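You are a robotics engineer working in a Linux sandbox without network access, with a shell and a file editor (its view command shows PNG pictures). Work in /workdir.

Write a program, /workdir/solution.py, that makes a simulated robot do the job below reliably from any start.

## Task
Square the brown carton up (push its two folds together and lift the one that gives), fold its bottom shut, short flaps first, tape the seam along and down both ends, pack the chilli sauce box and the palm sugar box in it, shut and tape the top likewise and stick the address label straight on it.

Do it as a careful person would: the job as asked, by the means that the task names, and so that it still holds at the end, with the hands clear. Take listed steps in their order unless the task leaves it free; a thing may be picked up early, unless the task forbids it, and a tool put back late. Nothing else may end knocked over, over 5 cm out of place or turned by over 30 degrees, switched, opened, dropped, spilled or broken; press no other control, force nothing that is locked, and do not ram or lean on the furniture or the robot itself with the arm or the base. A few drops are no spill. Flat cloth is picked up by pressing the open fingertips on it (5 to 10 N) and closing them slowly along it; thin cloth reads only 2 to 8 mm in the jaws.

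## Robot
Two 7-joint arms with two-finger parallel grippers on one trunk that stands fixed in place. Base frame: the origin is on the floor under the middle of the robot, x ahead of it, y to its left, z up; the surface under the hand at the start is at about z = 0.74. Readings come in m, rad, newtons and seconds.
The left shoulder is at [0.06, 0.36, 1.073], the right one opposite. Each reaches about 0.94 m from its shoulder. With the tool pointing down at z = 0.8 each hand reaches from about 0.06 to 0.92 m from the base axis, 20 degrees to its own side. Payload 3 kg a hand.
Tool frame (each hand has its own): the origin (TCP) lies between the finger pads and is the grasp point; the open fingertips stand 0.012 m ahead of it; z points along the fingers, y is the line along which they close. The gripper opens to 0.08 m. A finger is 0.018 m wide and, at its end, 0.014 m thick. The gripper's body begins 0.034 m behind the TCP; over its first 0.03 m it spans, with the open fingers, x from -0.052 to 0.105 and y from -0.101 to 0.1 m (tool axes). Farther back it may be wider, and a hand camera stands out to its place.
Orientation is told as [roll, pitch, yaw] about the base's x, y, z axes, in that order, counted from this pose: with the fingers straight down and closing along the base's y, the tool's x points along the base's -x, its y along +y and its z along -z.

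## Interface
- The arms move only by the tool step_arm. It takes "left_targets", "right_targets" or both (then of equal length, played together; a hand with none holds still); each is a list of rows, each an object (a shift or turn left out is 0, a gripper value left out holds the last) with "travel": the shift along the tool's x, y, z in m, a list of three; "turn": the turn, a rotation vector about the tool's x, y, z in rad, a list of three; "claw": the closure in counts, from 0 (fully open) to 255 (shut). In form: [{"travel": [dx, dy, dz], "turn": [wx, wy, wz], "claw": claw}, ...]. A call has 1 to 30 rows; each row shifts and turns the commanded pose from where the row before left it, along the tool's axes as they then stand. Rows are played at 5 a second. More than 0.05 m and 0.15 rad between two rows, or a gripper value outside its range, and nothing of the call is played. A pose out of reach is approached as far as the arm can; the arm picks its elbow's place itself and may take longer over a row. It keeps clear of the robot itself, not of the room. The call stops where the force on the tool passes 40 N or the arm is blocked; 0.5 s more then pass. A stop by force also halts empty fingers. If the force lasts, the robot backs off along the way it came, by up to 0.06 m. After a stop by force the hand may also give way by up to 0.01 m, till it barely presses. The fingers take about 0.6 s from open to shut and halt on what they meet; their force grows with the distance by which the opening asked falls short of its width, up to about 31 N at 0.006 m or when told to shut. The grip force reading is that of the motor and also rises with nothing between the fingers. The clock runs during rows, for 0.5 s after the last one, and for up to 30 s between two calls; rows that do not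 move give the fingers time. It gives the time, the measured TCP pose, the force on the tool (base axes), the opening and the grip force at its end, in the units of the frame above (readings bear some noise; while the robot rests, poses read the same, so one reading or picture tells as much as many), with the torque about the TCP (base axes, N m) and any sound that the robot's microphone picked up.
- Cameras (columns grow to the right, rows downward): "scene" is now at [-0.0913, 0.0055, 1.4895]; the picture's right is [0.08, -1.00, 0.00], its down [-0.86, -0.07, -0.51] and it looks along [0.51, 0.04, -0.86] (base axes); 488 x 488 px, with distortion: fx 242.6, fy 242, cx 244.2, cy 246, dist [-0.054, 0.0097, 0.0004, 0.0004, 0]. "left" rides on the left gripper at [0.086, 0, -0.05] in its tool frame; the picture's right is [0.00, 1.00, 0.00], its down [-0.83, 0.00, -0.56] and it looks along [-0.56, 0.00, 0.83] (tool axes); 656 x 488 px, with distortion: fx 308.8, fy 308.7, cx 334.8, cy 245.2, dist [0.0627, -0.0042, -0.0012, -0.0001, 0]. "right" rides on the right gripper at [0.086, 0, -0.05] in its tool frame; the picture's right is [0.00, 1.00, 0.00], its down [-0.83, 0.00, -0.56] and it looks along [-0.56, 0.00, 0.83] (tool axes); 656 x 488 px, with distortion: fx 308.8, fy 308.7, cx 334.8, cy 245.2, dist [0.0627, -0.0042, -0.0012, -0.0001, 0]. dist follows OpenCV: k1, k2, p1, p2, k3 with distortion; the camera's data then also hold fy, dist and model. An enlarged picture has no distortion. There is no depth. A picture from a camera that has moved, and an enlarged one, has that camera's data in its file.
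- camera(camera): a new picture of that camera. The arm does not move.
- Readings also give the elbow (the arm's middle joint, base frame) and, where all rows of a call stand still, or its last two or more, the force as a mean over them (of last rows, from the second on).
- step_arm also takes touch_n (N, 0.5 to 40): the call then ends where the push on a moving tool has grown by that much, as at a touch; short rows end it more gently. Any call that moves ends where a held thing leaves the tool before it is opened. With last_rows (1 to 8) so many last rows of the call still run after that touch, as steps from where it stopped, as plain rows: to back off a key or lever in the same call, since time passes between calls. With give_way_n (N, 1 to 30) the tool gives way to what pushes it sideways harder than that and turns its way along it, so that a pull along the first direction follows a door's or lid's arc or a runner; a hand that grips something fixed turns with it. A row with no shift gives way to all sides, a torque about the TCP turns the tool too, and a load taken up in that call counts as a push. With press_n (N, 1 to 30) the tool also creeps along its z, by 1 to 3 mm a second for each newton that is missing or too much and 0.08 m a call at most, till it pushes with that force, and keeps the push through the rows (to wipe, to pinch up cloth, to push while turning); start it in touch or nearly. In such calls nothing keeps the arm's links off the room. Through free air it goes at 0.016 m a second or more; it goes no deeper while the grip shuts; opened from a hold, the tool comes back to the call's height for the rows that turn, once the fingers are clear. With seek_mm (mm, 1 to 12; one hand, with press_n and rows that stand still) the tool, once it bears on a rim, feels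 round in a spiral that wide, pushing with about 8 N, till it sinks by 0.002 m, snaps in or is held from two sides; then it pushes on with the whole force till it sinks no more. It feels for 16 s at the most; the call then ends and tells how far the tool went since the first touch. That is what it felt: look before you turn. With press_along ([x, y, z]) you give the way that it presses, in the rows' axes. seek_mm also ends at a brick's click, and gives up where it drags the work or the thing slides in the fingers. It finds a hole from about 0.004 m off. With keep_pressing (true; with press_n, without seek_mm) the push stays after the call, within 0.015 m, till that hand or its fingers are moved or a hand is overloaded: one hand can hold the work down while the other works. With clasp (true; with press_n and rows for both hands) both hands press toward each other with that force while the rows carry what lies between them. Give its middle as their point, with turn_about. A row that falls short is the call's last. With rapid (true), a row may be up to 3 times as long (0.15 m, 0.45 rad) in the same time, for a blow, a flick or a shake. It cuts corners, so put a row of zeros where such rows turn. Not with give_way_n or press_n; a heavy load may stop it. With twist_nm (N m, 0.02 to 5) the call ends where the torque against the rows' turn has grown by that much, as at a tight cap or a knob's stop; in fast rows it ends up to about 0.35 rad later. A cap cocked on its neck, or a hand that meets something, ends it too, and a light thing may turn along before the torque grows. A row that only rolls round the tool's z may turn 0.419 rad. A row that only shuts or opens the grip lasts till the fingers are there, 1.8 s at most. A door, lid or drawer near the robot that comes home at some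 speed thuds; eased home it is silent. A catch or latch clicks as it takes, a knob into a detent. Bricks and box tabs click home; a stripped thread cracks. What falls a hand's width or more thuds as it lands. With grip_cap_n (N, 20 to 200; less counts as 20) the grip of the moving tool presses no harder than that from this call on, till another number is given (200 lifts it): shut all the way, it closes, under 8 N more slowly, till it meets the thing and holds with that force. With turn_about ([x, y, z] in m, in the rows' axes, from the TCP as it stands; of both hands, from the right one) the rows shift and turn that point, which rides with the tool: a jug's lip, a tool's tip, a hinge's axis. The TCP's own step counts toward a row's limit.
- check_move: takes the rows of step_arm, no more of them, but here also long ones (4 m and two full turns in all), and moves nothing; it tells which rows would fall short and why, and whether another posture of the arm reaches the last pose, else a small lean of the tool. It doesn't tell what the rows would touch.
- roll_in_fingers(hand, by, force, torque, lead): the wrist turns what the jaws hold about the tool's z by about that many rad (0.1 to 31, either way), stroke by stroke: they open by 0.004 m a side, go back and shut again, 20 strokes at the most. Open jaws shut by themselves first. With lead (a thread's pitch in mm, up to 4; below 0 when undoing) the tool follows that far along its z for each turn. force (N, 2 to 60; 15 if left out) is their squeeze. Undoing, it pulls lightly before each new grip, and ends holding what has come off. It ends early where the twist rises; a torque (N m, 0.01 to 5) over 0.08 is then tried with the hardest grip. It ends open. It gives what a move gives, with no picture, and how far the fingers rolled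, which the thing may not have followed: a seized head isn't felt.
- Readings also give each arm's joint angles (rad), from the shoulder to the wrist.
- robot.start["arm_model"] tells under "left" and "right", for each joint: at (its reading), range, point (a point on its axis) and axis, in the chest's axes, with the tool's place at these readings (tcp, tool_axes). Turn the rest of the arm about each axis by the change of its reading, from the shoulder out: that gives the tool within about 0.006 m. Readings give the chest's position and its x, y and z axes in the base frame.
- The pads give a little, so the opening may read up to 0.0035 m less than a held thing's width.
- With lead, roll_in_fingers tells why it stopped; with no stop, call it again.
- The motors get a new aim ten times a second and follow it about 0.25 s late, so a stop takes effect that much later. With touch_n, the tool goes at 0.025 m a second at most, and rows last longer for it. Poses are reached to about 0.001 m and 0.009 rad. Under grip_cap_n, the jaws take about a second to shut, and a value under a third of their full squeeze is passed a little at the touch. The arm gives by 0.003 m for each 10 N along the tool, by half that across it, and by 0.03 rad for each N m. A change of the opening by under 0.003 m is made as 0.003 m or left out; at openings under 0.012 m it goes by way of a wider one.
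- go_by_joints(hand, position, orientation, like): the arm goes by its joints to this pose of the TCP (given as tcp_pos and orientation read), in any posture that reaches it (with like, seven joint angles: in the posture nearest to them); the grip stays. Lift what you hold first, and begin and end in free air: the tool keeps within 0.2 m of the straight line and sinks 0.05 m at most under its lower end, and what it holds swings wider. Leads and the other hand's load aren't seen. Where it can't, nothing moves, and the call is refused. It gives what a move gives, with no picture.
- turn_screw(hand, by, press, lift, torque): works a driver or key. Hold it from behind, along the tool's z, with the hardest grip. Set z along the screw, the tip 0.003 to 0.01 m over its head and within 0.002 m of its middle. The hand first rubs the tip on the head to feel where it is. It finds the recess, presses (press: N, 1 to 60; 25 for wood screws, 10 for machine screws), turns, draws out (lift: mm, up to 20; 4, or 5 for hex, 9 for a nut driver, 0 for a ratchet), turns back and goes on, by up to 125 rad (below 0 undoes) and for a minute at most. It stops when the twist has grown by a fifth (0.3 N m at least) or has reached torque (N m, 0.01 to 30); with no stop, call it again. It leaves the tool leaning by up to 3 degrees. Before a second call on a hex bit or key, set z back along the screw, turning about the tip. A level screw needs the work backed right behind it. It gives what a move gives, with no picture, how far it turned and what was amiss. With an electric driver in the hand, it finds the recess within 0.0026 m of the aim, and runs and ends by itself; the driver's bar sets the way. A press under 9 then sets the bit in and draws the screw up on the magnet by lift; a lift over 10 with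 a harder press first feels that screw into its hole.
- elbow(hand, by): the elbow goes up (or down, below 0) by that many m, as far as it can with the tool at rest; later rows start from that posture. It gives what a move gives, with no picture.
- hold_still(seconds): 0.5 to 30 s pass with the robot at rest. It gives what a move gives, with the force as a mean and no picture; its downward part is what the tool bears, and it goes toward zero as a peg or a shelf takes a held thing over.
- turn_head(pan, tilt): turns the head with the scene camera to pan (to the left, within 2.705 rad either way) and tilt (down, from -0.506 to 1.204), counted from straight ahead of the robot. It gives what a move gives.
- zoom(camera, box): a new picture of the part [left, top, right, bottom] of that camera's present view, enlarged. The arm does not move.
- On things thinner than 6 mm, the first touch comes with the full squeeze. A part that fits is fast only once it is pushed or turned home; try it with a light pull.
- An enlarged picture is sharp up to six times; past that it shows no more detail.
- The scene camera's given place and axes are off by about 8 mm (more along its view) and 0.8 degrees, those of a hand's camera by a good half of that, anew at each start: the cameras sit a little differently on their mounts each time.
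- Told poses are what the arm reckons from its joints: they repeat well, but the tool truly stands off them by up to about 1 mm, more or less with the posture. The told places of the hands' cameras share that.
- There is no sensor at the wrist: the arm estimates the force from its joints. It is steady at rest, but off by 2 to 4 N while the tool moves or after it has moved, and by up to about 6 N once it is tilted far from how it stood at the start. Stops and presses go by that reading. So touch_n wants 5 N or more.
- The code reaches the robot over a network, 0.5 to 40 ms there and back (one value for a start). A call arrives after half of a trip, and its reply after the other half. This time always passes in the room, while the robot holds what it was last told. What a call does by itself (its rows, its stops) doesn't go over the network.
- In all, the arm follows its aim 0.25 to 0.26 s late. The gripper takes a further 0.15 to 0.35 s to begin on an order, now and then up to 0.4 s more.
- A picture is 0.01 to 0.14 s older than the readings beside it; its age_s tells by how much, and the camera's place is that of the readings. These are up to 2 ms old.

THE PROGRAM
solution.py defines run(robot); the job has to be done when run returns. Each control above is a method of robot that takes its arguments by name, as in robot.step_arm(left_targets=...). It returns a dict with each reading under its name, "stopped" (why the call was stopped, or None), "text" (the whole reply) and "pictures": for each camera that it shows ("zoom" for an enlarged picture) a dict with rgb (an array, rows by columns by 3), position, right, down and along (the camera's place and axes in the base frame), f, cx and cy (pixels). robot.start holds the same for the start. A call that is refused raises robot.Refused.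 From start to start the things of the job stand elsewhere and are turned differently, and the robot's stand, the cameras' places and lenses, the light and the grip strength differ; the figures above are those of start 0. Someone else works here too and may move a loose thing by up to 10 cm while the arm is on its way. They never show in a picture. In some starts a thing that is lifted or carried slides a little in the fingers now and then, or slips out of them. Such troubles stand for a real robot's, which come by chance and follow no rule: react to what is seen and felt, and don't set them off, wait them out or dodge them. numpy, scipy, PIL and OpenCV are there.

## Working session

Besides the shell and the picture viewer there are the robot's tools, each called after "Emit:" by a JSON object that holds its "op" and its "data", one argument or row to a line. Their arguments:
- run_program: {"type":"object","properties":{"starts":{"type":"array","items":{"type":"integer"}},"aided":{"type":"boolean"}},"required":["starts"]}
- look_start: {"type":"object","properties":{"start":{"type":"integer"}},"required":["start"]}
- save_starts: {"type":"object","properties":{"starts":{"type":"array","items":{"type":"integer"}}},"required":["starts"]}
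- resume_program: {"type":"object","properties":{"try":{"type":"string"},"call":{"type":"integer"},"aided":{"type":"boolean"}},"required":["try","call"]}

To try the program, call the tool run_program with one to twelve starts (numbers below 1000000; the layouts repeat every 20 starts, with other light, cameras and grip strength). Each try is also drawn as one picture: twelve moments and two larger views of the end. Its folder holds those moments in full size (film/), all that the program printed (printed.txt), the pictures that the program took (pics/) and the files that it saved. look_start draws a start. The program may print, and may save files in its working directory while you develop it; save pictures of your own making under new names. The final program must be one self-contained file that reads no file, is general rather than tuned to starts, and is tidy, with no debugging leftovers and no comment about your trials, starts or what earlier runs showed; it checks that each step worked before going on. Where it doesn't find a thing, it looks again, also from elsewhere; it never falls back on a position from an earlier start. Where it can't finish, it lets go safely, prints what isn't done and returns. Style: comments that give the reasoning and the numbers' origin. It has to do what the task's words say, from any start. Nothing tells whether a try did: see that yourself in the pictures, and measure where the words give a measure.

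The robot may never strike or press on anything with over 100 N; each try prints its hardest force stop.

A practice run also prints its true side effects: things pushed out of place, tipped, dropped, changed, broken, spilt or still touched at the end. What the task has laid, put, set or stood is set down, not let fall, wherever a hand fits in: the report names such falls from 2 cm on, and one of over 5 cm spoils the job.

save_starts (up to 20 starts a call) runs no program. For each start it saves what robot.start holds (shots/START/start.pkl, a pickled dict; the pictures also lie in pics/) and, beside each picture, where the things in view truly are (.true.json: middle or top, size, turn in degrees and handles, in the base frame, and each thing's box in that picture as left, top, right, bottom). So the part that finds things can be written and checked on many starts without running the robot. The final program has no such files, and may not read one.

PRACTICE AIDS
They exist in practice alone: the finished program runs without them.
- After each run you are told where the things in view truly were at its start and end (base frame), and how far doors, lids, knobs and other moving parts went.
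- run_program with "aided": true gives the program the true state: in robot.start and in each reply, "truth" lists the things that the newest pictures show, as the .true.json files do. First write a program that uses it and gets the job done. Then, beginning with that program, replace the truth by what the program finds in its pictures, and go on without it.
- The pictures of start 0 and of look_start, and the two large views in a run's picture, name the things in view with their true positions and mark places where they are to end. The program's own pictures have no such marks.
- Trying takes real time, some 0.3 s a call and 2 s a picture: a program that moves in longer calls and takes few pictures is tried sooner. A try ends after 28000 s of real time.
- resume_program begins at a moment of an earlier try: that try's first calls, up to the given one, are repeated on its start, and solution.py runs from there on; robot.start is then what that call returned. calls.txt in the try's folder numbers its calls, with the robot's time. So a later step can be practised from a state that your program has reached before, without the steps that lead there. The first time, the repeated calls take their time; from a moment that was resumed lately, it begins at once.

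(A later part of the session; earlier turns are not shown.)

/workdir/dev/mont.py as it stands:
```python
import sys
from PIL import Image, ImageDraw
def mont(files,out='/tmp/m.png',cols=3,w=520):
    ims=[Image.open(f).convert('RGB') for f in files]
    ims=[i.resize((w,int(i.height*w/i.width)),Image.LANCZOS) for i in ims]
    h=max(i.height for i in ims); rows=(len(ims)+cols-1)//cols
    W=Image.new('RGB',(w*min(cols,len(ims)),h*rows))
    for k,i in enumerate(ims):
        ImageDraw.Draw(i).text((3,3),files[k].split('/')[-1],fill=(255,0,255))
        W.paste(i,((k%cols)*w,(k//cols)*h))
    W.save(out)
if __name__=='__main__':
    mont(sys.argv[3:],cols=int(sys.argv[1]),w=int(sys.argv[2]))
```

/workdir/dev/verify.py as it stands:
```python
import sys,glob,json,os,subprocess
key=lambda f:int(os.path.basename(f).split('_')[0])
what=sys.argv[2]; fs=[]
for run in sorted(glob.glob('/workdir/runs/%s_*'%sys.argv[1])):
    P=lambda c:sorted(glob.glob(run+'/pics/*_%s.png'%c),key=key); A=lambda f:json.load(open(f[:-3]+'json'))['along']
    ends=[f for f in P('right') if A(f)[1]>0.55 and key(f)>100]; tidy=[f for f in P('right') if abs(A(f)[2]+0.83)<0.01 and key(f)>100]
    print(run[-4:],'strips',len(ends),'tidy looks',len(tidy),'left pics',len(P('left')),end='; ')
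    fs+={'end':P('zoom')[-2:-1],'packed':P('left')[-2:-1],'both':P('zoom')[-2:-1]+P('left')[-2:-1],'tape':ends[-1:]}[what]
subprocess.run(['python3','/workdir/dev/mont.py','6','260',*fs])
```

View /tmp/m.png

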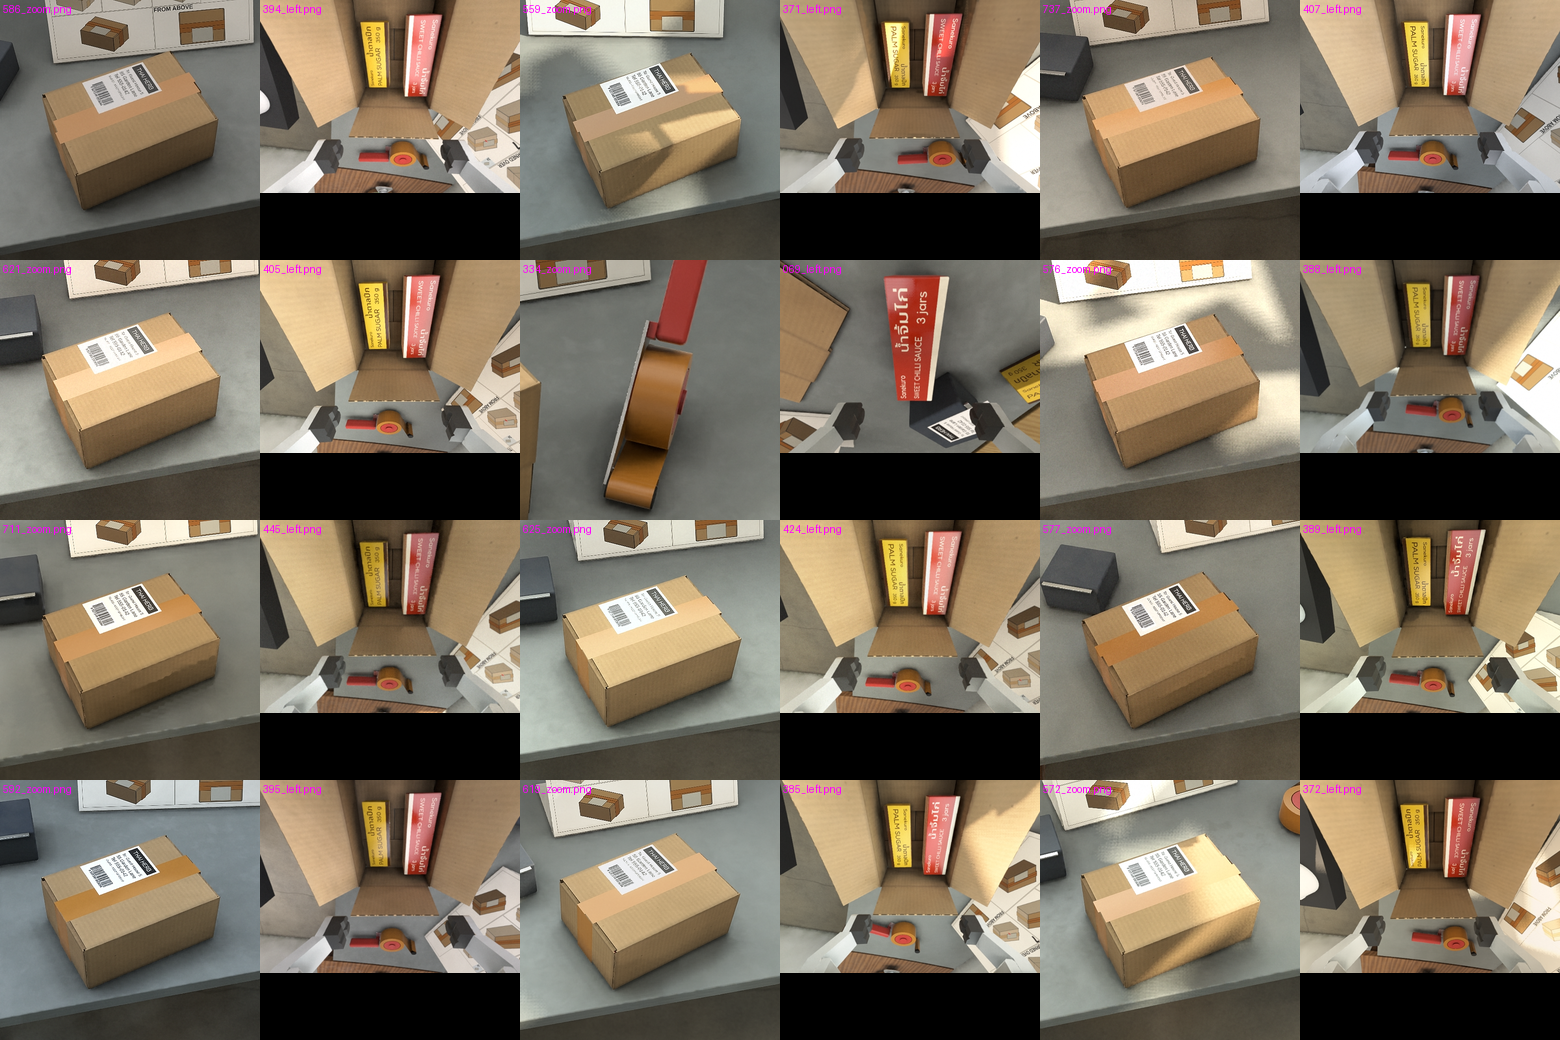

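Emit:
{"op": "run_program", "data": {
  "starts": [1206,1219,1204,1205,1208,1211,1213,1214,1216,1207,1215,1200]
}}

```text
start 1206: the program ran to its end; ended at 967 s after 526 calls; force stops 0; side effects: none; picture: runs/135_start1206/film.png
truly, at the start (base frame, m): brown carton middle [0.711, -0.215, 0.742], turned -113.0 degrees; chilli sauce box middle [0.718, -0.006, 0.775], turned -163.0 degrees; brown carton inside top [0.67, -0.197, 0.828], turned -113.0 degrees; palm sugar box middle [0.581, 0.214, 0.765], turned 112.0 degrees; address label middle [0.756, 0.175, 0.815], turned -122.0 degrees; brown carton back bottom flap middle [0.558, -0.333, 0.752], turned to 0.0 degrees (shut 90.0, open 0.0); brown carton front bottom flap middle [0.625, -0.177, 0.742], turned to 0.0 degrees (shut 90.0, open 0.0); brown carton left bottom flap middle [0.642, -0.147, 0.749], turned to 0.0 degrees (shut 90.0, open 0.0); brown carton back wall middle [0.644, -0.371, 0.752], turned to 178.0 degrees (shut 90.0, open 0.0); brown carton left wall middle [0.725, -0.182, 0.749], turned to 2.0 degrees (shut 90.0, open 0.0); label feeder middle [0.778, 0.162, 0.777], turned -122.0 degrees; brown carton back top flap middle [0.73, -0.408, 0.752], turned to 0.0 degrees (shut 90.0, open 0.0); brown carton front top flap middle [0.797, -0.252, 0.742], turned to 0.0 degrees (shut 90.0, open 0.0); brown carton left top flap middle [0.808, -0.218, 0.749], turned to 0.0 degrees (shut 90.0, open 0.0)
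truly, at the end (base frame, m): brown carton middle [0.685, -0.062, 0.792], turned -71.0 degrees; address label middle [0.644, -0.08, 0.845], turned -161.0 degrees
truly, parts that move: brown carton back bottom flap turns from 90 (shut) to 0 (open) degrees: 0 at the start, -86.2 to 90.1 on the way, 90 at the end; brown carton front bottom flap turns from 90 (shut) to 0 (open) degrees: 0 at the start, -2.7 to 90.1 on the way, 90 at the end; brown carton left bottom flap turns from 90 (shut) to 0 (open) degrees: 0 at the start, 0 to 89.8 on the way, 89.7 at the end; brown carton back wall turns from 90 (shut) to 0 (open) degrees: 178 at the start, 45 to 178 on the way, 90.9 at the end; brown carton left wall turns from 90 (shut) to 0 (open) degrees: 2 at the start, 2 to 135 on the way, 89.1 at the end; brown carton back top flap turns from 90 (shut) to 0 (open) degrees: 0 at the start, -87.7 to 90.1 on the way, 89.9 at the end; brown carton front top flap turns from 90 (shut) to 0 (open) degrees: 0 at the start, -88.3 to 90.2 on the way, 90 at the end; brown carton left top flap turns from 90 (shut) to 0 (open) degrees: 0 at the start, 0 to 89.9 on the way, 89.7 at the end
The carton is packed, taped and labelled.

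start 1219: the program ran to its end; ended at 1004 s after 549 calls; force stops 1, the hardest at 40 N; side effects: none; picture: runs/135_start1219/film.png
truly, at the start (base frame, m): brown carton middle [0.515, -0.264, 0.742], turned -78.0 degrees; chilli sauce box middle [0.398, -0.048, 0.775], turned -37.0 degrees; brown carton inside top [0.471, -0.273, 0.828], turned -78.0 degrees; palm sugar box middle [0.468, 0.144, 0.765], turned -18.0 degrees; address label middle [0.556, 0.016, 0.815], turned -86.0 degrees; label feeder middle [0.582, 0.018, 0.777], turned -86.0 degrees; brown carton back bottom flap middle [0.457, -0.449, 0.752], turned to 0.0 degrees (shut 90.0, open 0.0); brown carton back wall middle [0.549, -0.43, 0.752], turned to 178.0 degrees (shut 90.0, open 0.0); brown carton front bottom flap middle [0.423, -0.283, 0.742], turned to 0.0 degrees (shut 90.0, open 0.0); brown carton left bottom flap middle [0.42, -0.248, 0.749], turned to 0.0 degrees (shut 90.0, open 0.0); brown carton left wall middle [0.508, -0.23, 0.749], turned to 2.0 degrees (shut 90.0, open 0.0); brown carton back top flap middle [0.641, -0.412, 0.752], turned to 0.0 degrees (shut 90.0, open 0.0); brown carton front top flap middle [0.607, -0.245, 0.742], turned to 0.0 degrees (shut 90.0, open 0.0); brown carton left top flap middle [0.596, -0.212, 0.749], turned to 0.0 degrees (shut 90.0, open 0.0); red tape gun middle [0.522, -0.624, 0.769], turned 13.0 degrees; leaflet middle [0.83, -0.257, 0.873], turned -77.0 degrees
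truly, at the end (base frame, m): brown carton middle [0.534, -0.211, 0.792], turned -72.0 degrees; address label middle [0.497, -0.227, 0.845], turned -161.0 degrees; brown carton right top flap middle [0.476, -0.316, 0.839], turned to 89.7 degrees (shut 90.0, open 0.0); brown carton right wall middle [0.49, -0.356, 0.792], turned to 88.2 degrees (shut 90.0, open 0.0); red tape gun middle [0.526, -0.624, 0.769], turned 12.0 degrees; brown carton back top flap middle [0.412, -0.257, 0.843], turned to 89.9 degrees (shut 90.0, open 0.0); jar lid middle [0.565, 0.47, 0.755], turned -90.0 degrees; brown carton front top flap middle [0.493, -0.225, 0.843], turned to 89.9 degrees (shut 90.0, open 0.0); brown carton back wall middle [0.371, -0.27, 0.792], turned to 91.8 degrees (shut 90.0, open 0.0)
truly, parts that move: brown carton back bottom flap turns from 90 (shut) to 0 (open) degrees: 0 at the start, -88.8 to 90 on the way, 90 at the end; brown carton back wall turns from 90 (shut) to 0 (open) degrees: 178 at the start, 45 to 178 on the way, 91.8 at the end; brown carton front bottom flap turns from 90 (shut) to 0 (open) degrees: 0 at the start, -2 to 90 on the way, 90 at the end; brown carton left bottom flap turns from 90 (shut) to 0 (open) degrees: 0 at the start, 0 to 89.7 on the way, 89.7 at the end; brown carton left wall turns from 90 (shut) to 0 (open) degrees: 2 at the start, 2 to 135 on the way, 88.2 at the end; brown carton back top flap turns from 90 (shut) to 0 (open) degrees: 0 at the start, -90 to 90 on the way, 89.9 at the end; brown carton front top flap turns from 90 (shut) to 0 (open) degrees: 0 at the start, -87.8 to 89.9 on the way, 89.9 at the end; brown carton left top flap turns from 90 (shut) to 0 (open) degrees: 0 at the start, 0 to 89.7 on the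 way, 89.7 at the end
The carton is packed, taped and labelled.

start 1204: the program ran to its end; ended at 1050 s after 576 calls; force stops 1, the hardest at 40 N; side effects: none; picture: runs/135_start1204/film.png
truly, at the start (base frame, m): brown carton middle [0.605, -0.145, 0.742], turned -90.0 degrees; chilli sauce box middle [0.504, 0.037, 0.775], turned -7.0 degrees; brown carton inside top [0.56, -0.145, 0.828], turned -90.0 degrees; palm sugar box middle [0.49, 0.192, 0.765], turned -154.0 degrees; address label middle [0.725, 0.105, 0.815], turned -90.0 degrees; label feeder middle [0.751, 0.105, 0.777], turned -90.0 degrees; brown carton back wall middle [0.605, -0.315, 0.752], turned to 178.0 degrees (shut 90.0, open 0.0); brown carton back bottom flap middle [0.511, -0.315, 0.752], turned to 0.0 degrees (shut 90.0, open 0.0); brown carton front bottom flap middle [0.511, -0.145, 0.742], turned to 0.0 degrees (shut 90.0, open 0.0); brown carton left wall middle [0.605, -0.11, 0.749], turned to 2.0 degrees (shut 90.0, open 0.0); brown carton left bottom flap middle [0.515, -0.11, 0.749], turned to 0.0 degrees (shut 90.0, open 0.0); brown carton back top flap middle [0.699, -0.315, 0.752], turned to 0.0 degrees (shut 90.0, open 0.0); brown carton front top flap middle [0.699, -0.145, 0.742], turned to 0.0 degrees (shut 90.0, open 0.0); brown carton left top flap middle [0.695, -0.11, 0.749], turned to 0.0 degrees (shut 90.0, open 0.0)
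truly, at the end (base frame, m): brown carton middle [0.642, -0.077, 0.792], turned -75.0 degrees; address label middle [0.604, -0.094, 0.845], turned -164.0 degrees; red tape gun middle [0.629, -0.572, 0.769], turned 9.0 degrees
truly, parts that move: brown carton back wall turns from 90 (shut) to 0 (open) degrees: 178 at the start, 45 to 178 on the way, 90.2 at the end; brown carton back bottom flap turns from 90 (shut) to 0 (open) degrees: 0 at the start, -87.1 to 90 on the way, 90 at the end; brown carton front bottom flap turns from 90 (shut) to 0 (open) degrees: 0 at the start, -1.3 to 90 on the way, 90 at the end; brown carton left wall turns from 90 (shut) to 0 (open) degrees: 2 at the start, 2 to 135 on the way, 89.7 at the end; brown carton left bottom flap turns from 90 (shut) to 0 (open) degrees: 0 at the start, 0 to 90.2 on the way, 89.7 at the end; brown carton back top flap turns from 90 (shut) to 0 (open) degrees: 0 at the start, -88.5 to 90 on the way, 89.9 at the end; brown carton front top flap turns from 90 (shut) to 0 (open) degrees: 0 at the start, -89.5 to 90 on the way, 89.9 at the end; brown carton left top flap turns from 90 (shut) to 0 (open) degrees: 0 at the start, 0 to 89.8 on the way, 89.7 at the end
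The carton is packed, taped and labelled.

start 1205: the program ran to its end; ended at 990 s after 523 calls; force stops 0; side effects: none; picture: runs/135_start1205/film.png
truly, at the start (base frame, m): brown carton middle [0.582, -0.121, 0.742], turned -85.0 degrees; chilli sauce box middle [0.558, 0.119, 0.775], turned 170.0 degrees; brown carton inside top [0.538, -0.124, 0.828], turned -85.0 degrees; palm sugar box middle [0.578, 0.225, 0.765], turned 10.0 degrees; address label middle [0.725, 0.155, 0.815], turned -90.0 degrees; brown carton back wall middle [0.596, -0.29, 0.752], turned to 178.0 degrees (shut 90.0, open 0.0); brown carton back bottom flap middle [0.502, -0.298, 0.752], turned to 0.0 degrees (shut 90.0, open 0.0); brown carton back top flap middle [0.689, -0.283, 0.752], turned to 0.0 degrees (shut 90.0, open 0.0); brown carton front bottom flap middle [0.489, -0.128, 0.742], turned to 0.0 degrees (shut 90.0, open 0.0); brown carton left wall middle [0.58, -0.086, 0.749], turned to 2.0 degrees (shut 90.0, open 0.0); brown carton left bottom flap middle [0.49, -0.093, 0.749], turned to 0.0 degrees (shut 90.0, open 0.0); brown carton front top flap middle [0.676, -0.113, 0.742], turned to 0.0 degrees (shut 90.0, open 0.0); brown carton left top flap middle [0.669, -0.079, 0.749], turned to 0.0 degrees (shut 90.0, open 0.0); label feeder middle [0.751, 0.155, 0.777], turned -90.0 degrees; red tape gun middle [0.624, -0.521, 0.769], turned 10.0 degrees
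truly, at the end (base frame, m): brown carton middle [0.636, -0.057, 0.792], turned -77.0 degrees; address label middle [0.597, -0.074, 0.845], turned -167.0 degrees; red tape gun middle [0.632, -0.52, 0.769], turned 9.0 degrees; brown carton left wall middle [0.524, 0.04, 0.792], turned to 87.9 degrees (shut 90.0, open 0.0); brown carton left top flap middle [0.536, -0.002, 0.839], turned to 89.7 degrees (shut 90.0, open 0.0)
truly, parts that move: brown carton back wall turns from 90 (shut) to 0 (open) degrees: 178 at the start, 45 to 178 on the way, 92.1 at the end; brown carton back bottom flap turns from 90 (shut) to 0 (open) degrees: 0 at the start, -89.9 to 90.3 on the way, 90 at the end; brown carton back top flap turns from 90 (shut) to 0 (open) degrees: 0 at the start, -88.7 to 90.1 on the way, 89.9 at the end; brown carton front bottom flap turns from 90 (shut) to 0 (open) degrees: 0 at the start, -2.1 to 90.2 on the way, 90 at the end; brown carton left wall turns from 90 (shut) to 0 (open) degrees: 2 at the start, 2 to 135 on the way, 87.9 at the end; brown carton left bottom flap turns from 90 (shut) to 0 (open) degrees: 0 at the start, 0 to 90.5 on the way, 89.7 at the end; brown carton front top flap turns from 90 (shut) to 0 (open) degrees: 0 at the start, -88.6 to 90.1 on the way, 90 at the end; brown carton left top flap turns from 90 (shut) to 0 (open) degrees: 0 at the start, 0 to 89.9 on the way, 89.7 at the end
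The carton is packed, taped and labelled.

start 1208: the program ran to its end; ended at 969 s after 527 calls; force stops 0; side effects: none; picture: runs/135_start1208/film.png
truly, at the start (base frame, m): brown carton middle [0.575, -0.077, 0.742], turned -80.0 degrees; chilli sauce box middle [0.495, 0.137, 0.775], turned 1.0 degrees; brown carton inside top [0.532, -0.085, 0.828], turned -80.0 degrees; palm sugar box middle [0.519, 0.315, 0.765], turned 105.0 degrees; address label middle [0.658, 0.231, 0.815], turned -90.0 degrees; label feeder middle [0.684, 0.231, 0.777], turned -90.0 degrees; brown carton back wall middle [0.606, -0.245, 0.752], turned to 178.0 degrees (shut 90.0, open 0.0); brown carton back bottom flap middle [0.514, -0.261, 0.752], turned to 0.0 degrees (shut 90.0, open 0.0); brown carton left wall middle [0.569, -0.043, 0.749], turned to 2.0 degrees (shut 90.0, open 0.0); brown carton front bottom flap middle [0.483, -0.094, 0.742], turned to 0.0 degrees (shut 90.0, open 0.0); brown carton left bottom flap middle [0.481, -0.059, 0.749], turned to 0.0 degrees (shut 90.0, open 0.0); brown carton back top flap middle [0.698, -0.228, 0.752], turned to 0.0 degrees (shut 90.0, open 0.0); brown carton front top flap middle [0.668, -0.061, 0.742], turned to 0.0 degrees (shut 90.0, open 0.0); brown carton left top flap middle [0.658, -0.027, 0.749], turned to 0.0 degrees (shut 90.0, open 0.0); jar lid middle [0.615, 0.62, 0.755], turned -90.0 degrees; red tape gun middle [0.621, -0.462, 0.769], turned 30.0 degrees
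truly, at the end (base frame, m): brown carton middle [0.59, -0.019, 0.792], turned -77.0 degrees; address label middle [0.55, -0.031, 0.845], turned -166.0 degrees; brown carton left top flap middle [0.488, 0.036, 0.839], turned to 89.7 degrees (shut 90.0, open 0.0); brown carton left wall middle [0.477, 0.078, 0.792], turned to 88.8 degrees (shut 90.0, open 0.0); red tape gun middle [0.624, -0.461, 0.769], turned 29.0 degrees; label feeder middle [0.684, 0.231, 0.777], turned -90.0 degrees
truly, parts that move: brown carton back wall turns from 90 (shut) to 0 (open) degrees: 178 at the start, 45.1 to 178 on the way, 91.2 at the end; brown carton back bottom flap turns from 90 (shut) to 0 (open) degrees: 0 at the start, -87.4 to 90 on the way, 90 at the end; brown carton left wall turns from 90 (shut) to 0 (open) degrees: 2 at the start, 2 to 134.9 on the way, 88.8 at the end; brown carton front bottom flap turns from 90 (shut) to 0 (open) degrees: 0 at the start, -2.1 to 90 on the way, 90 at the end; brown carton left bottom flap turns from 90 (shut) to 0 (open) degrees: 0 at the start, 0 to 90.9 on the way, 89.7 at the end; brown carton back top flap turns from 90 (shut) to 0 (open) degrees: 0 at the start, -88.2 to 90.1 on the way, 89.9 at the end; brown carton front top flap turns from 90 (shut) to 0 (open) degrees: 0 at the start, -89 to 90.3 on the way, 89.9 at the end; brown carton left top flap turns from 90 (shut) to 0 (open) degrees: 0 at the start, 0 to 90 on the way, 89.7 at the end
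The carton is packed, taped and labelled.

start 1211: the program ran to its end; ended at 1084 s after 572 calls; force stops 0; side effects: none; picture: runs/135_start1211/film.png
truly, at the start (base frame, m): brown carton middle [0.553, -0.16, 0.742], turned -76.0 degrees; chilli sauce box middle [0.554, 0.027, 0.775], turned -5.0 degrees; brown carton inside top [0.51, -0.171, 0.828], turned -76.0 degrees; palm sugar box middle [0.564, 0.216, 0.765], turned -96.0 degrees; address label middle [0.763, 0.015, 0.815], turned -74.0 degrees; brown carton back bottom flap middle [0.503, -0.348, 0.752], turned to 0.0 degrees (shut 90.0, open 0.0); brown carton back wall middle [0.594, -0.325, 0.752], turned to 178.0 degrees (shut 90.0, open 0.0); brown carton front bottom flap middle [0.462, -0.183, 0.742], turned to 0.0 degrees (shut 90.0, open 0.0); brown carton back top flap middle [0.685, -0.303, 0.752], turned to 0.0 degrees (shut 90.0, open 0.0); brown carton left bottom flap middle [0.457, -0.148, 0.749], turned to 0.0 degrees (shut 90.0, open 0.0); brown carton left wall middle [0.545, -0.126, 0.749], turned to 2.0 degrees (shut 90.0, open 0.0); brown carton front top flap middle [0.644, -0.138, 0.742], turned to 0.0 degrees (shut 90.0, open 0.0); brown carton left top flap middle [0.632, -0.105, 0.749], turned to 0.0 degrees (shut 90.0, open 0.0); label feeder middle [0.788, 0.022, 0.777], turned -74.0 degrees
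truly, at the end (base frame, m): brown carton middle [0.636, -0.216, 0.792], turned -76.0 degrees; address label middle [0.598, -0.234, 0.845], turned -166.0 degrees; brown carton right top flap middle [0.569, -0.314, 0.839], turned to 89.7 degrees (shut 90.0, open 0.0); brown carton right wall middle [0.58, -0.356, 0.792], turned to 88.9 degrees (shut 90.0, open 0.0); brown carton back top flap middle [0.509, -0.25, 0.843], turned to 90.0 degrees (shut 90.0, open 0.0); brown carton back wall middle [0.468, -0.26, 0.792], turned to 91.1 degrees (shut 90.0, open 0.0); brown carton front top flap middle [0.594, -0.226, 0.843], turned to 90.0 degrees (shut 90.0, open 0.0)
truly, parts that move: brown carton back bottom flap turns from 90 (shut) to 0 (open) degrees: 0 at the start, -86 to 90 on the way, 90 at the end; brown carton back wall turns from 90 (shut) to 0 (open) degrees: 178 at the start, 45 to 178 on the way, 91.1 at the end; brown carton front bottom flap turns from 90 (shut) to 0 (open) degrees: 0 at the start, -1.8 to 90 on the way, 90 at the end; brown carton back top flap turns from 90 (shut) to 0 (open) degrees: 0 at the start, -86.8 to 90.3 on the way, 90 at the end; brown carton left bottom flap turns from 90 (shut) to 0 (open) degrees: 0 at the start, 0 to 89.8 on the way, 89.7 at the end; brown carton left wall turns from 90 (shut) to 0 (open) degrees: 2 at the start, 2 to 135 on the way, 88.9 at the end; brown carton front top flap turns from 90 (shut) to 0 (open) degrees: 0 at the start, -88.5 to 90.3 on the way, 90 at the end; brown carton left top flap turns from 90 (shut) to 0 (open) degrees: 0 at the start, 0 to 90 on the way, 89.8 at the end
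The carton is packed, taped and labelled.

start 1213: the program ran to its end; ended at 1012 s after 550 calls; force stops 1, the hardest at 40 N; side effects: none; picture: runs/135_start1213/film.png
truly, at the start (base frame, m): brown carton middle [0.564, -0.193, 0.742], turned -99.0 degrees; chilli sauce box middle [0.487, -0.001, 0.775], turned 8.0 degrees; brown carton inside top [0.52, -0.186, 0.828], turned -99.0 degrees; palm sugar box middle [0.556, 0.197, 0.765], turned 94.0 degrees; address label middle [0.651, 0.131, 0.815], turned -77.0 degrees; brown carton back wall middle [0.538, -0.361, 0.752], turned to 178.0 degrees (shut 90.0, open 0.0); brown carton back bottom flap middle [0.445, -0.347, 0.752], turned to 0.0 degrees (shut 90.0, open 0.0); brown carton back top flap middle [0.631, -0.375, 0.752], turned to 0.0 degrees (shut 90.0, open 0.0); label feeder middle [0.677, 0.137, 0.777], turned -77.0 degrees; brown carton front bottom flap middle [0.471, -0.179, 0.742], turned to 0.0 degrees (shut 90.0, open 0.0); brown carton left wall middle [0.569, -0.158, 0.749], turned to 2.0 degrees (shut 90.0, open 0.0); brown carton left bottom flap middle [0.48, -0.145, 0.749], turned to 0.0 degrees (shut 90.0, open 0.0); brown carton front top flap middle [0.657, -0.207, 0.742], turned to 0.0 degrees (shut 90.0, open 0.0); brown carton left top flap middle [0.658, -0.172, 0.749], turned to 0.0 degrees (shut 90.0, open 0.0); leaflet middle [0.861, -0.198, 0.873], turned -84.0 degrees
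truly, at the end (base frame, m): brown carton middle [0.588, -0.078, 0.792], turned -78.0 degrees; address label middle [0.551, -0.095, 0.845], turned -167.0 degrees; red tape gun middle [0.596, -0.665, 0.769], turned 4.0 degrees; brown carton left wall middle [0.478, 0.021, 0.792], turned to 88.4 degrees (shut 90.0, open 0.0); brown carton left top flap middle [0.489, -0.021, 0.839], turned to 89.7 degrees (shut 90.0, open 0.0)
truly, parts that move: brown carton back wall turns from 90 (shut) to 0 (open) degrees: 178 at the start, 45 to 178 on the way, 91.6 at the end; brown carton back bottom flap turns from 90 (shut) to 0 (open) degrees: 0 at the start, -85.2 to 90.3 on the way, 90 at the end; brown carton back top flap turns from 90 (shut) to 0 (open) degrees: 0 at the start, -88.8 to 90.3 on the way, 89.9 at the end; brown carton front bottom flap turns from 90 (shut) to 0 (open) degrees: 0 at the start, -1.8 to 90.3 on the way, 90 at the end; brown carton left wall turns from 90 (shut) to 0 (open) degrees: 2 at the start, 2 to 135 on the way, 88.4 at the end; brown carton left bottom flap turns from 90 (shut) to 0 (open) degrees: 0 at the start, 0 to 90 on the way, 89.7 at the end; brown carton front top flap turns from 90 (shut) to 0 (open) degrees: 0 at the start, -89 to 90.3 on the way, 90 at the end; brown carton left top flap turns from 90 (shut) to 0 (open) degrees: 0 at the start, 0 to 90 on the way, 89.7 at the end
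The carton is packed, taped and labelled.

start 1214: the program ran to its end; ended at 1143 s after 592 calls; force stops 0; side effects: none; picture: runs/135_start1214/film.png
truly, at the start (base frame, m): brown carton middle [0.586, -0.181, 0.742], turned -105.0 degrees; chilli sauce box middle [0.514, 0.034, 0.775], turned 23.0 degrees; brown carton inside top [0.543, -0.17, 0.828], turned -105.0 degrees; palm sugar box middle [0.476, 0.191, 0.765], turned -138.0 degrees; address label middle [0.704, 0.042, 0.815], turned -104.0 degrees; brown carton back wall middle [0.541, -0.345, 0.752], turned to 178.0 degrees (shut 90.0, open 0.0); brown carton back top flap middle [0.631, -0.37, 0.752], turned to 0.0 degrees (shut 90.0, open 0.0); brown carton back bottom flap middle [0.45, -0.321, 0.752], turned to 0.0 degrees (shut 90.0, open 0.0); brown carton front top flap middle [0.676, -0.206, 0.742], turned to 0.0 degrees (shut 90.0, open 0.0); brown carton left wall middle [0.595, -0.148, 0.749], turned to 2.0 degrees (shut 90.0, open 0.0); brown carton left top flap middle [0.682, -0.171, 0.749], turned to 0.0 degrees (shut 90.0, open 0.0); brown carton front bottom flap middle [0.495, -0.157, 0.742], turned to 0.0 degrees (shut 90.0, open 0.0); brown carton left bottom flap middle [0.508, -0.124, 0.749], turned to 0.0 degrees (shut 90.0, open 0.0); label feeder middle [0.73, 0.036, 0.777], turned -104.0 degrees; leaflet middle [0.932, -0.31, 0.873], turned -87.0 degrees; red tape gun middle [0.599, -0.65, 0.769], turned -16.0 degrees
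truly, at the end (base frame, m): brown carton middle [0.589, -0.109, 0.792], turned -77.0 degrees; address label middle [0.551, -0.122, 0.845], turned -166.0 degrees; red tape gun middle [0.606, -0.652, 0.769], turned -16.0 degrees; brown carton right top flap middle [0.522, -0.207, 0.839], turned to 89.7 degrees (shut 90.0, open 0.0); brown carton right wall middle [0.533, -0.249, 0.792], turned to 89.0 degrees (shut 90.0, open 0.0)
truly, parts that move: brown carton back wall turns from 90 (shut) to 0 (open) degrees: 178 at the start, 45 to 178 on the way, 91 at the end; brown carton back top flap turns from 90 (shut) to 0 (open) degrees: 0 at the start, -87.8 to 90.2 on the way, 89.9 at the end; brown carton back bottom flap turns from 90 (shut) to 0 (open) degrees: 0 at the start, -88.7 to 90.3 on the way, 90 at the end; brown carton front top flap turns from 90 (shut) to 0 (open) degrees: 0 at the start, -89 to 90.2 on the way, 90 at the end; brown carton left wall turns from 90 (shut) to 0 (open) degrees: 2 at the start, 2 to 135 on the way, 89 at the end; brown carton left top flap turns from 90 (shut) to 0 (open) degrees: 0 at the start, 0 to 90.1 on the way, 89.7 at the end; brown carton front bottom flap turns from 90 (shut) to 0 (open) degrees: 0 at the start, -2.2 to 90.3 on the way, 90 at the end; brown carton left bottom flap turns from 90 (shut) to 0 (open) degrees: 0 at the start, 0 to 90 on the way, 89.7 at the end
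The carton is packed, taped and labelled.

start 1216: the program ran to its end; ended at 954 s after 524 calls; force stops 0; side effects: none; picture: runs/135_start1216/film.png
truly, at the start (base frame, m): brown carton middle [0.508, -0.203, 0.742], turned -77.0 degrees; chilli sauce box middle [0.466, 0.046, 0.775], turned 4.0 degrees; brown carton inside top [0.465, -0.213, 0.828], turned -77.0 degrees; palm sugar box middle [0.532, 0.141, 0.765], turned -6.0 degrees; address label middle [0.684, 0.076, 0.815], turned -123.0 degrees; label feeder middle [0.706, 0.062, 0.777], turned -123.0 degrees; brown carton back wall middle [0.548, -0.368, 0.752], turned to 178.0 degrees (shut 90.0, open 0.0); brown carton left wall middle [0.5, -0.169, 0.749], turned to 2.0 degrees (shut 90.0, open 0.0); brown carton back bottom flap middle [0.457, -0.39, 0.752], turned to 0.0 degrees (shut 90.0, open 0.0); brown carton front bottom flap middle [0.417, -0.225, 0.742], turned to 0.0 degrees (shut 90.0, open 0.0); brown carton left bottom flap middle [0.413, -0.19, 0.749], turned to 0.0 degrees (shut 90.0, open 0.0); brown carton back top flap middle [0.639, -0.346, 0.752], turned to 0.0 degrees (shut 90.0, open 0.0); brown carton front top flap middle [0.6, -0.181, 0.742], turned to 0.0 degrees (shut 90.0, open 0.0); brown carton left top flap middle [0.588, -0.148, 0.749], turned to 0.0 degrees (shut 90.0, open 0.0)
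truly, at the end (base frame, m): brown carton middle [0.589, -0.072, 0.792], turned -73.0 degrees; address label middle [0.551, -0.084, 0.845], turned -162.0 degrees; red tape gun middle [0.659, -0.631, 0.769], turned 27.0 degrees; brown carton left wall middle [0.47, 0.017, 0.792], turned to 88.6 degrees (shut 90.0, open 0.0); brown carton left top flap middle [0.484, -0.024, 0.839], turned to 89.7 degrees (shut 90.0, open 0.0)
truly, parts that move: brown carton back wall turns from 90 (shut) to 0 (open) degrees: 178 at the start, 45 to 178 on the way, 91.4 at the end; brown carton left wall turns from 90 (shut) to 0 (open) degrees: 2 at the start, 2 to 135 on the way, 88.6 at the end; brown carton back bottom flap turns from 90 (shut) to 0 (open) degrees: 0 at the start, -89 to 90.1 on the way, 90 at the end; brown carton front bottom flap turns from 90 (shut) to 0 (open) degrees: 0 at the start, -2.8 to 90.1 on the way, 90 at the end; brown carton left bottom flap turns from 90 (shut) to 0 (open) degrees: 0 at the start, 0 to 89.9 on the way, 89.7 at the end; brown carton back top flap turns from 90 (shut) to 0 (open) degrees: 0 at the start, -88.8 to 90.3 on the way, 89.9 at the end; brown carton front top flap turns from 90 (shut) to 0 (open) degrees: 0 at the start, -88.1 to 90.3 on the way, 90 at the end; brown carton left top flap turns from 90 (shut) to 0 (open) degrees: 0 at the start, 0 to 90 on the way, 89.7 at the end
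The carton is packed, taped and labelled.

start 1207: the program ran to its end; ended at 1088 s after 584 calls; force stops 0; side effects: none; picture: runs/135_start1207/film.png
truly, at the start (base frame, m): brown carton middle [0.541, -0.046, 0.742], turned -89.0 degrees; chilli sauce box middle [0.477, 0.157, 0.775], turned -4.0 degrees; brown carton inside top [0.496, -0.046, 0.828], turned -89.0 degrees; palm sugar box middle [0.494, 0.284, 0.765], turned 49.0 degrees; address label middle [0.669, 0.27, 0.815], turned -125.0 degrees; label feeder middle [0.691, 0.255, 0.777], turned -125.0 degrees; brown carton back wall middle [0.543, -0.216, 0.752], turned to 178.0 degrees (shut 90.0, open 0.0); brown carton back top flap middle [0.637, -0.214, 0.752], turned to 0.0 degrees (shut 90.0, open 0.0); brown carton back bottom flap middle [0.449, -0.217, 0.752], turned to 0.0 degrees (shut 90.0, open 0.0); brown carton left wall middle [0.54, -0.011, 0.749], turned to 2.0 degrees (shut 90.0, open 0.0); brown carton front top flap middle [0.634, -0.044, 0.742], turned to 0.0 degrees (shut 90.0, open 0.0); brown carton left top flap middle [0.63, -0.009, 0.749], turned to 0.0 degrees (shut 90.0, open 0.0); brown carton front bottom flap middle [0.447, -0.047, 0.742], turned to 0.0 degrees (shut 90.0, open 0.0); brown carton left bottom flap middle [0.45, -0.012, 0.749], turned to 0.0 degrees (shut 90.0, open 0.0); red tape gun middle [0.648, -0.433, 0.769], turned 4.0 degrees; jar lid middle [0.615, 0.67, 0.755], turned -90.0 degrees
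truly, at the end (base frame, m): brown carton middle [0.588, -0.017, 0.792], turned -76.0 degrees; address label middle [0.547, -0.033, 0.845], turned -165.0 degrees; brown carton left top flap middle [0.485, 0.037, 0.839], turned to 89.7 degrees (shut 90.0, open 0.0); brown carton left wall middle [0.474, 0.079, 0.792], turned to 89.4 degrees (shut 90.0, open 0.0); label feeder middle [0.691, 0.255, 0.777], turned -125.0 degrees; red tape gun middle [0.658, -0.431, 0.769], turned 4.0 degrees
truly, parts that move: brown carton back wall turns from 90 (shut) to 0 (open) degrees: 178 at the start, 45 to 178 on the way, 90.6 at the end; brown carton back top flap turns from 90 (shut) to 0 (open) degrees: 0 at the start, -88.5 to 90 on the way, 89.9 at the end; brown carton back bottom flap turns from 90 (shut) to 0 (open) degrees: 0 at the start, -88.8 to 90.1 on the way, 90 at the end; brown carton left wall turns from 90 (shut) to 0 (open) degrees: 2 at the start, 2 to 135 on the way, 89.4 at the end; brown carton front top flap turns from 90 (shut) to 0 (open) degrees: 0 at the start, -88.6 to 90 on the way, 90 at the end; brown carton left top flap turns from 90 (shut) to 0 (open) degrees: 0 at the start, 0 to 90.3 on the way, 89.7 at the end; brown carton front bottom flap turns from 90 (shut) to 0 (open) degrees: 0 at the start, -1.5 to 90.1 on the way, 90 at the end; brown carton left bottom flap turns from 90 (shut) to 0 (open) degrees: 0 at the start, 0 to 91.6 on the way, 89.7 at the end
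The carton is packed, taped and labelled.

start 1215: the program ran to its end; ended at 1170 s after 659 calls; force stops 1, the hardest at 40 N; side effects: none; picture: runs/135_start1215/film.png
truly, at the start (base frame, m): brown carton middle [0.562, -0.206, 0.742], turned -79.0 degrees; chilli sauce box middle [0.552, 0.007, 0.775], turned 30.0 degrees; brown carton inside top [0.518, -0.215, 0.828], turned -79.0 degrees; palm sugar box middle [0.58, 0.244, 0.765], turned -138.0 degrees; address label middle [0.791, 0.052, 0.815], turned -90.0 degrees; brown carton front bottom flap middle [0.47, -0.224, 0.742], turned to 0.0 degrees (shut 90.0, open 0.0); brown carton back bottom flap middle [0.504, -0.391, 0.752], turned to 0.0 degrees (shut 90.0, open 0.0); brown carton left bottom flap middle [0.467, -0.189, 0.749], turned to 0.0 degrees (shut 90.0, open 0.0); brown carton back wall middle [0.596, -0.372, 0.752], turned to 178.0 degrees (shut 90.0, open 0.0); brown carton left wall middle [0.555, -0.171, 0.749], turned to 2.0 degrees (shut 90.0, open 0.0); label feeder middle [0.817, 0.052, 0.777], turned -90.0 degrees; brown carton front top flap middle [0.654, -0.187, 0.742], turned to 0.0 degrees (shut 90.0, open 0.0); brown carton left top flap middle [0.643, -0.154, 0.749], turned to 0.0 degrees (shut 90.0, open 0.0); brown carton back top flap middle [0.688, -0.354, 0.752], turned to 0.0 degrees (shut 90.0, open 0.0); jar lid middle [0.665, 0.52, 0.755], turned -90.0 degrees; red tape gun middle [0.637, -0.573, 0.769], turned 13.0 degrees
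truly, at the end (base frame, m): brown carton middle [0.639, -0.128, 0.792], turned -76.0 degrees; address label middle [0.601, -0.145, 0.845], turned -166.0 degrees; red tape gun middle [0.643, -0.572, 0.769], turned 12.0 degrees; brown carton right top flap middle [0.573, -0.226, 0.839], turned to 89.7 degrees (shut 90.0, open 0.0)
truly, parts that move: brown carton front bottom flap turns from 90 (shut) to 0 (open) degrees: 0 at the start, -1.8 to 90 on the way, 90 at the end; brown carton back bottom flap turns from 90 (shut) to 0 (open) degrees: 0 at the start, -88.3 to 90 on the way, 90 at the end; brown carton left bottom flap turns from 90 (shut) to 0 (open) degrees: 0 at the start, 0 to 90.1 on the way, 89.7 at the end; brown carton back wall turns from 90 (shut) to 0 (open) degrees: 178 at the start, 45 to 178 on the way, 90.6 at the end; brown carton left wall turns from 90 (shut) to 0 (open) degrees: 2 at the start, 2 to 135 on the way, 89.4 at the end; brown carton front top flap turns from 90 (shut) to 0 (open) degrees: 0 at the start, -88.6 to 90 on the way, 89.9 at the end; brown carton left top flap turns from 90 (shut) to 0 (open) degrees: 0 at the start, 0 to 90 on the way, 89.7 at the end; brown carton back top flap turns from 90 (shut) to 0 (open) degrees: 0 at the start, -89.7 to 90 on the way, 89.8 at the end
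The carton is packed, taped and labelled.

start 1200: the program ran to its end; ended at 956 s after 509 calls; force stops 1, the hardest at 40 N; side effects: none; picture: runs/135_start1200/film.png
truly, at the start (base frame, m): brown carton middle [0.43, -0.038, 0.742], turned -68.0 degrees; chilli sauce box middle [0.462, 0.19, 0.775], turned 8.0 degrees; brown carton inside top [0.388, -0.054, 0.828], turned -68.0 degrees; palm sugar box middle [0.472, 0.337, 0.765], turned -175.0 degrees; address label middle [0.647, 0.199, 0.815], turned -116.0 degrees; brown carton left wall middle [0.417, -0.005, 0.749], turned to 2.0 degrees (shut 90.0, open 0.0); brown carton left bottom flap middle [0.333, -0.039, 0.749], turned to 0.0 degrees (shut 90.0, open 0.0); brown carton front bottom flap middle [0.343, -0.073, 0.742], turned to 0.0 degrees (shut 90.0, open 0.0); brown carton left top flap middle [0.5, 0.029, 0.749], turned to 0.0 degrees (shut 90.0, open 0.0); brown carton front top flap middle [0.517, -0.002, 0.742], turned to 0.0 degrees (shut 90.0, open 0.0); brown carton back wall middle [0.493, -0.195, 0.752], turned to 178.0 degrees (shut 90.0, open 0.0); brown carton back bottom flap middle [0.407, -0.23, 0.752], turned to 0.0 degrees (shut 90.0, open 0.0); label feeder middle [0.67, 0.187, 0.777], turned -116.0 degrees; brown carton back top flap middle [0.58, -0.16, 0.752], turned to 0.0 degrees (shut 90.0, open 0.0)
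truly, at the end (base frame, m): brown carton middle [0.554, -0.056, 0.792], turned -77.0 degrees; address label middle [0.515, -0.074, 0.845], turned -167.0 degrees; red tape gun middle [0.595, -0.509, 0.769], turned 15.0 degrees; brown carton left top flap middle [0.454, -0.001, 0.839], turned to 89.7 degrees (shut 90.0, open 0.0); brown carton left wall middle [0.443, 0.04, 0.792], turned to 87.8 degrees (shut 90.0, open 0.0); label feeder middle [0.67, 0.187, 0.777], turned -116.0 degrees
truly, parts that move: brown carton left wall turns from 90 (shut) to 0 (open) degrees: 2 at the start, 2 to 135 on the way, 87.8 at the end; brown carton left bottom flap turns from 90 (shut) to 0 (open) degrees: 0 at the start, 0 to 90.2 on the way, 89.7 at the end; brown carton front bottom flap turns from 90 (shut) to 0 (open) degrees: 0 at the start, -2.2 to 90.3 on the way, 90 at the end; brown carton left top flap turns from 90 (shut) to 0 (open) degrees: 0 at the start, 0 to 90.2 on the way, 89.7 at the end; brown carton front top flap turns from 90 (shut) to 0 (open) degrees: 0 at the start, -89.1 to 89.9 on the way, 89.9 at the end; brown carton back wall turns from 90 (shut) to 0 (open) degrees: 178 at the start, 45 to 178 on the way, 92.2 at the end; brown carton back bottom flap turns from 90 (shut) to 0 (open) degrees: 0 at the start, -88.4 to 90.3 on the way, 90 at the end; brown carton back top flap turns from 90 (shut) to 0 (open) degrees: 0 at the start, -88.7 to 90 on the way, 89.8 at the end
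The carton is packed, taped and labelled.
```

```bash
cd /workdir/dev; cmp /workdir/solution.py /workdir/dev/old/final_d.py && echo same; rm -f /tmp/m.png; python3 verify.py 135 both; ls -la /tmp/m.png
```

```text
same
1200 strips 4 tidy looks 0 left pics 12; 1204 strips 5 tidy looks 1 left pics 14; 1205 strips 4 tidy looks 0 left pics 14; 1206 strips 4 tidy looks 0 left pics 14; 1207 strips 4 tidy looks 0 left pics 15; 1208 strips 4 tidy looks 0 left pics 14; 1211 strips 5 tidy looks 1 left pics 14; 1213 strips 4 tidy looks 0 left pics 15; 1214 strips 5 tidy looks 2 left pics 14; 1215 strips 5 tidy looks 4 left pics 20; 1216 strips 4 tidy looks 0 left pics 14; 1219 strips 4 tidy looks 0 left pics 12; -rw-r--r-- 1 agent agent 2094816 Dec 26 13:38 /tmp/m.png
```

```bash
cd /workdir/dev; cat verify.py; wc -l /workdir/solution.py
```

```text
import sys,glob,json,os,subprocess
key=lambda f:int(os.path.basename(f).split('_')[0])
what=sys.argv[2]; fs=[]
for run in sorted(glob.glob('/workdir/runs/%s_*'%sys.argv[1])):
    P=lambda c:sorted(glob.glob(run+'/pics/*_%s.png'%c),key=key); A=lambda f:json.load(open(f[:-3]+'json'))['along']
    ends=[f for f in P('right') if A(f)[1]>0.55 and key(f)>100]; tidy=[f for f in P('right') if abs(A(f)[2]+0.83)<0.01 and key(f)>100]
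    print(run[-4:],'strips',len(ends),'tidy looks',len(tidy),'left pics',len(P('left')),end='; ')
    fs+={'end':P('zoom')[-2:-1],'packed':P('left')[-2:-1],'both':P('zoom')[-2:-1]+P('left')[-2:-1],'tape':ends[-1:]}[what]
subprocess.run(['python3','/workdir/dev/mont.py','6','260',*fs])
1766 /workdir/solution.py
```

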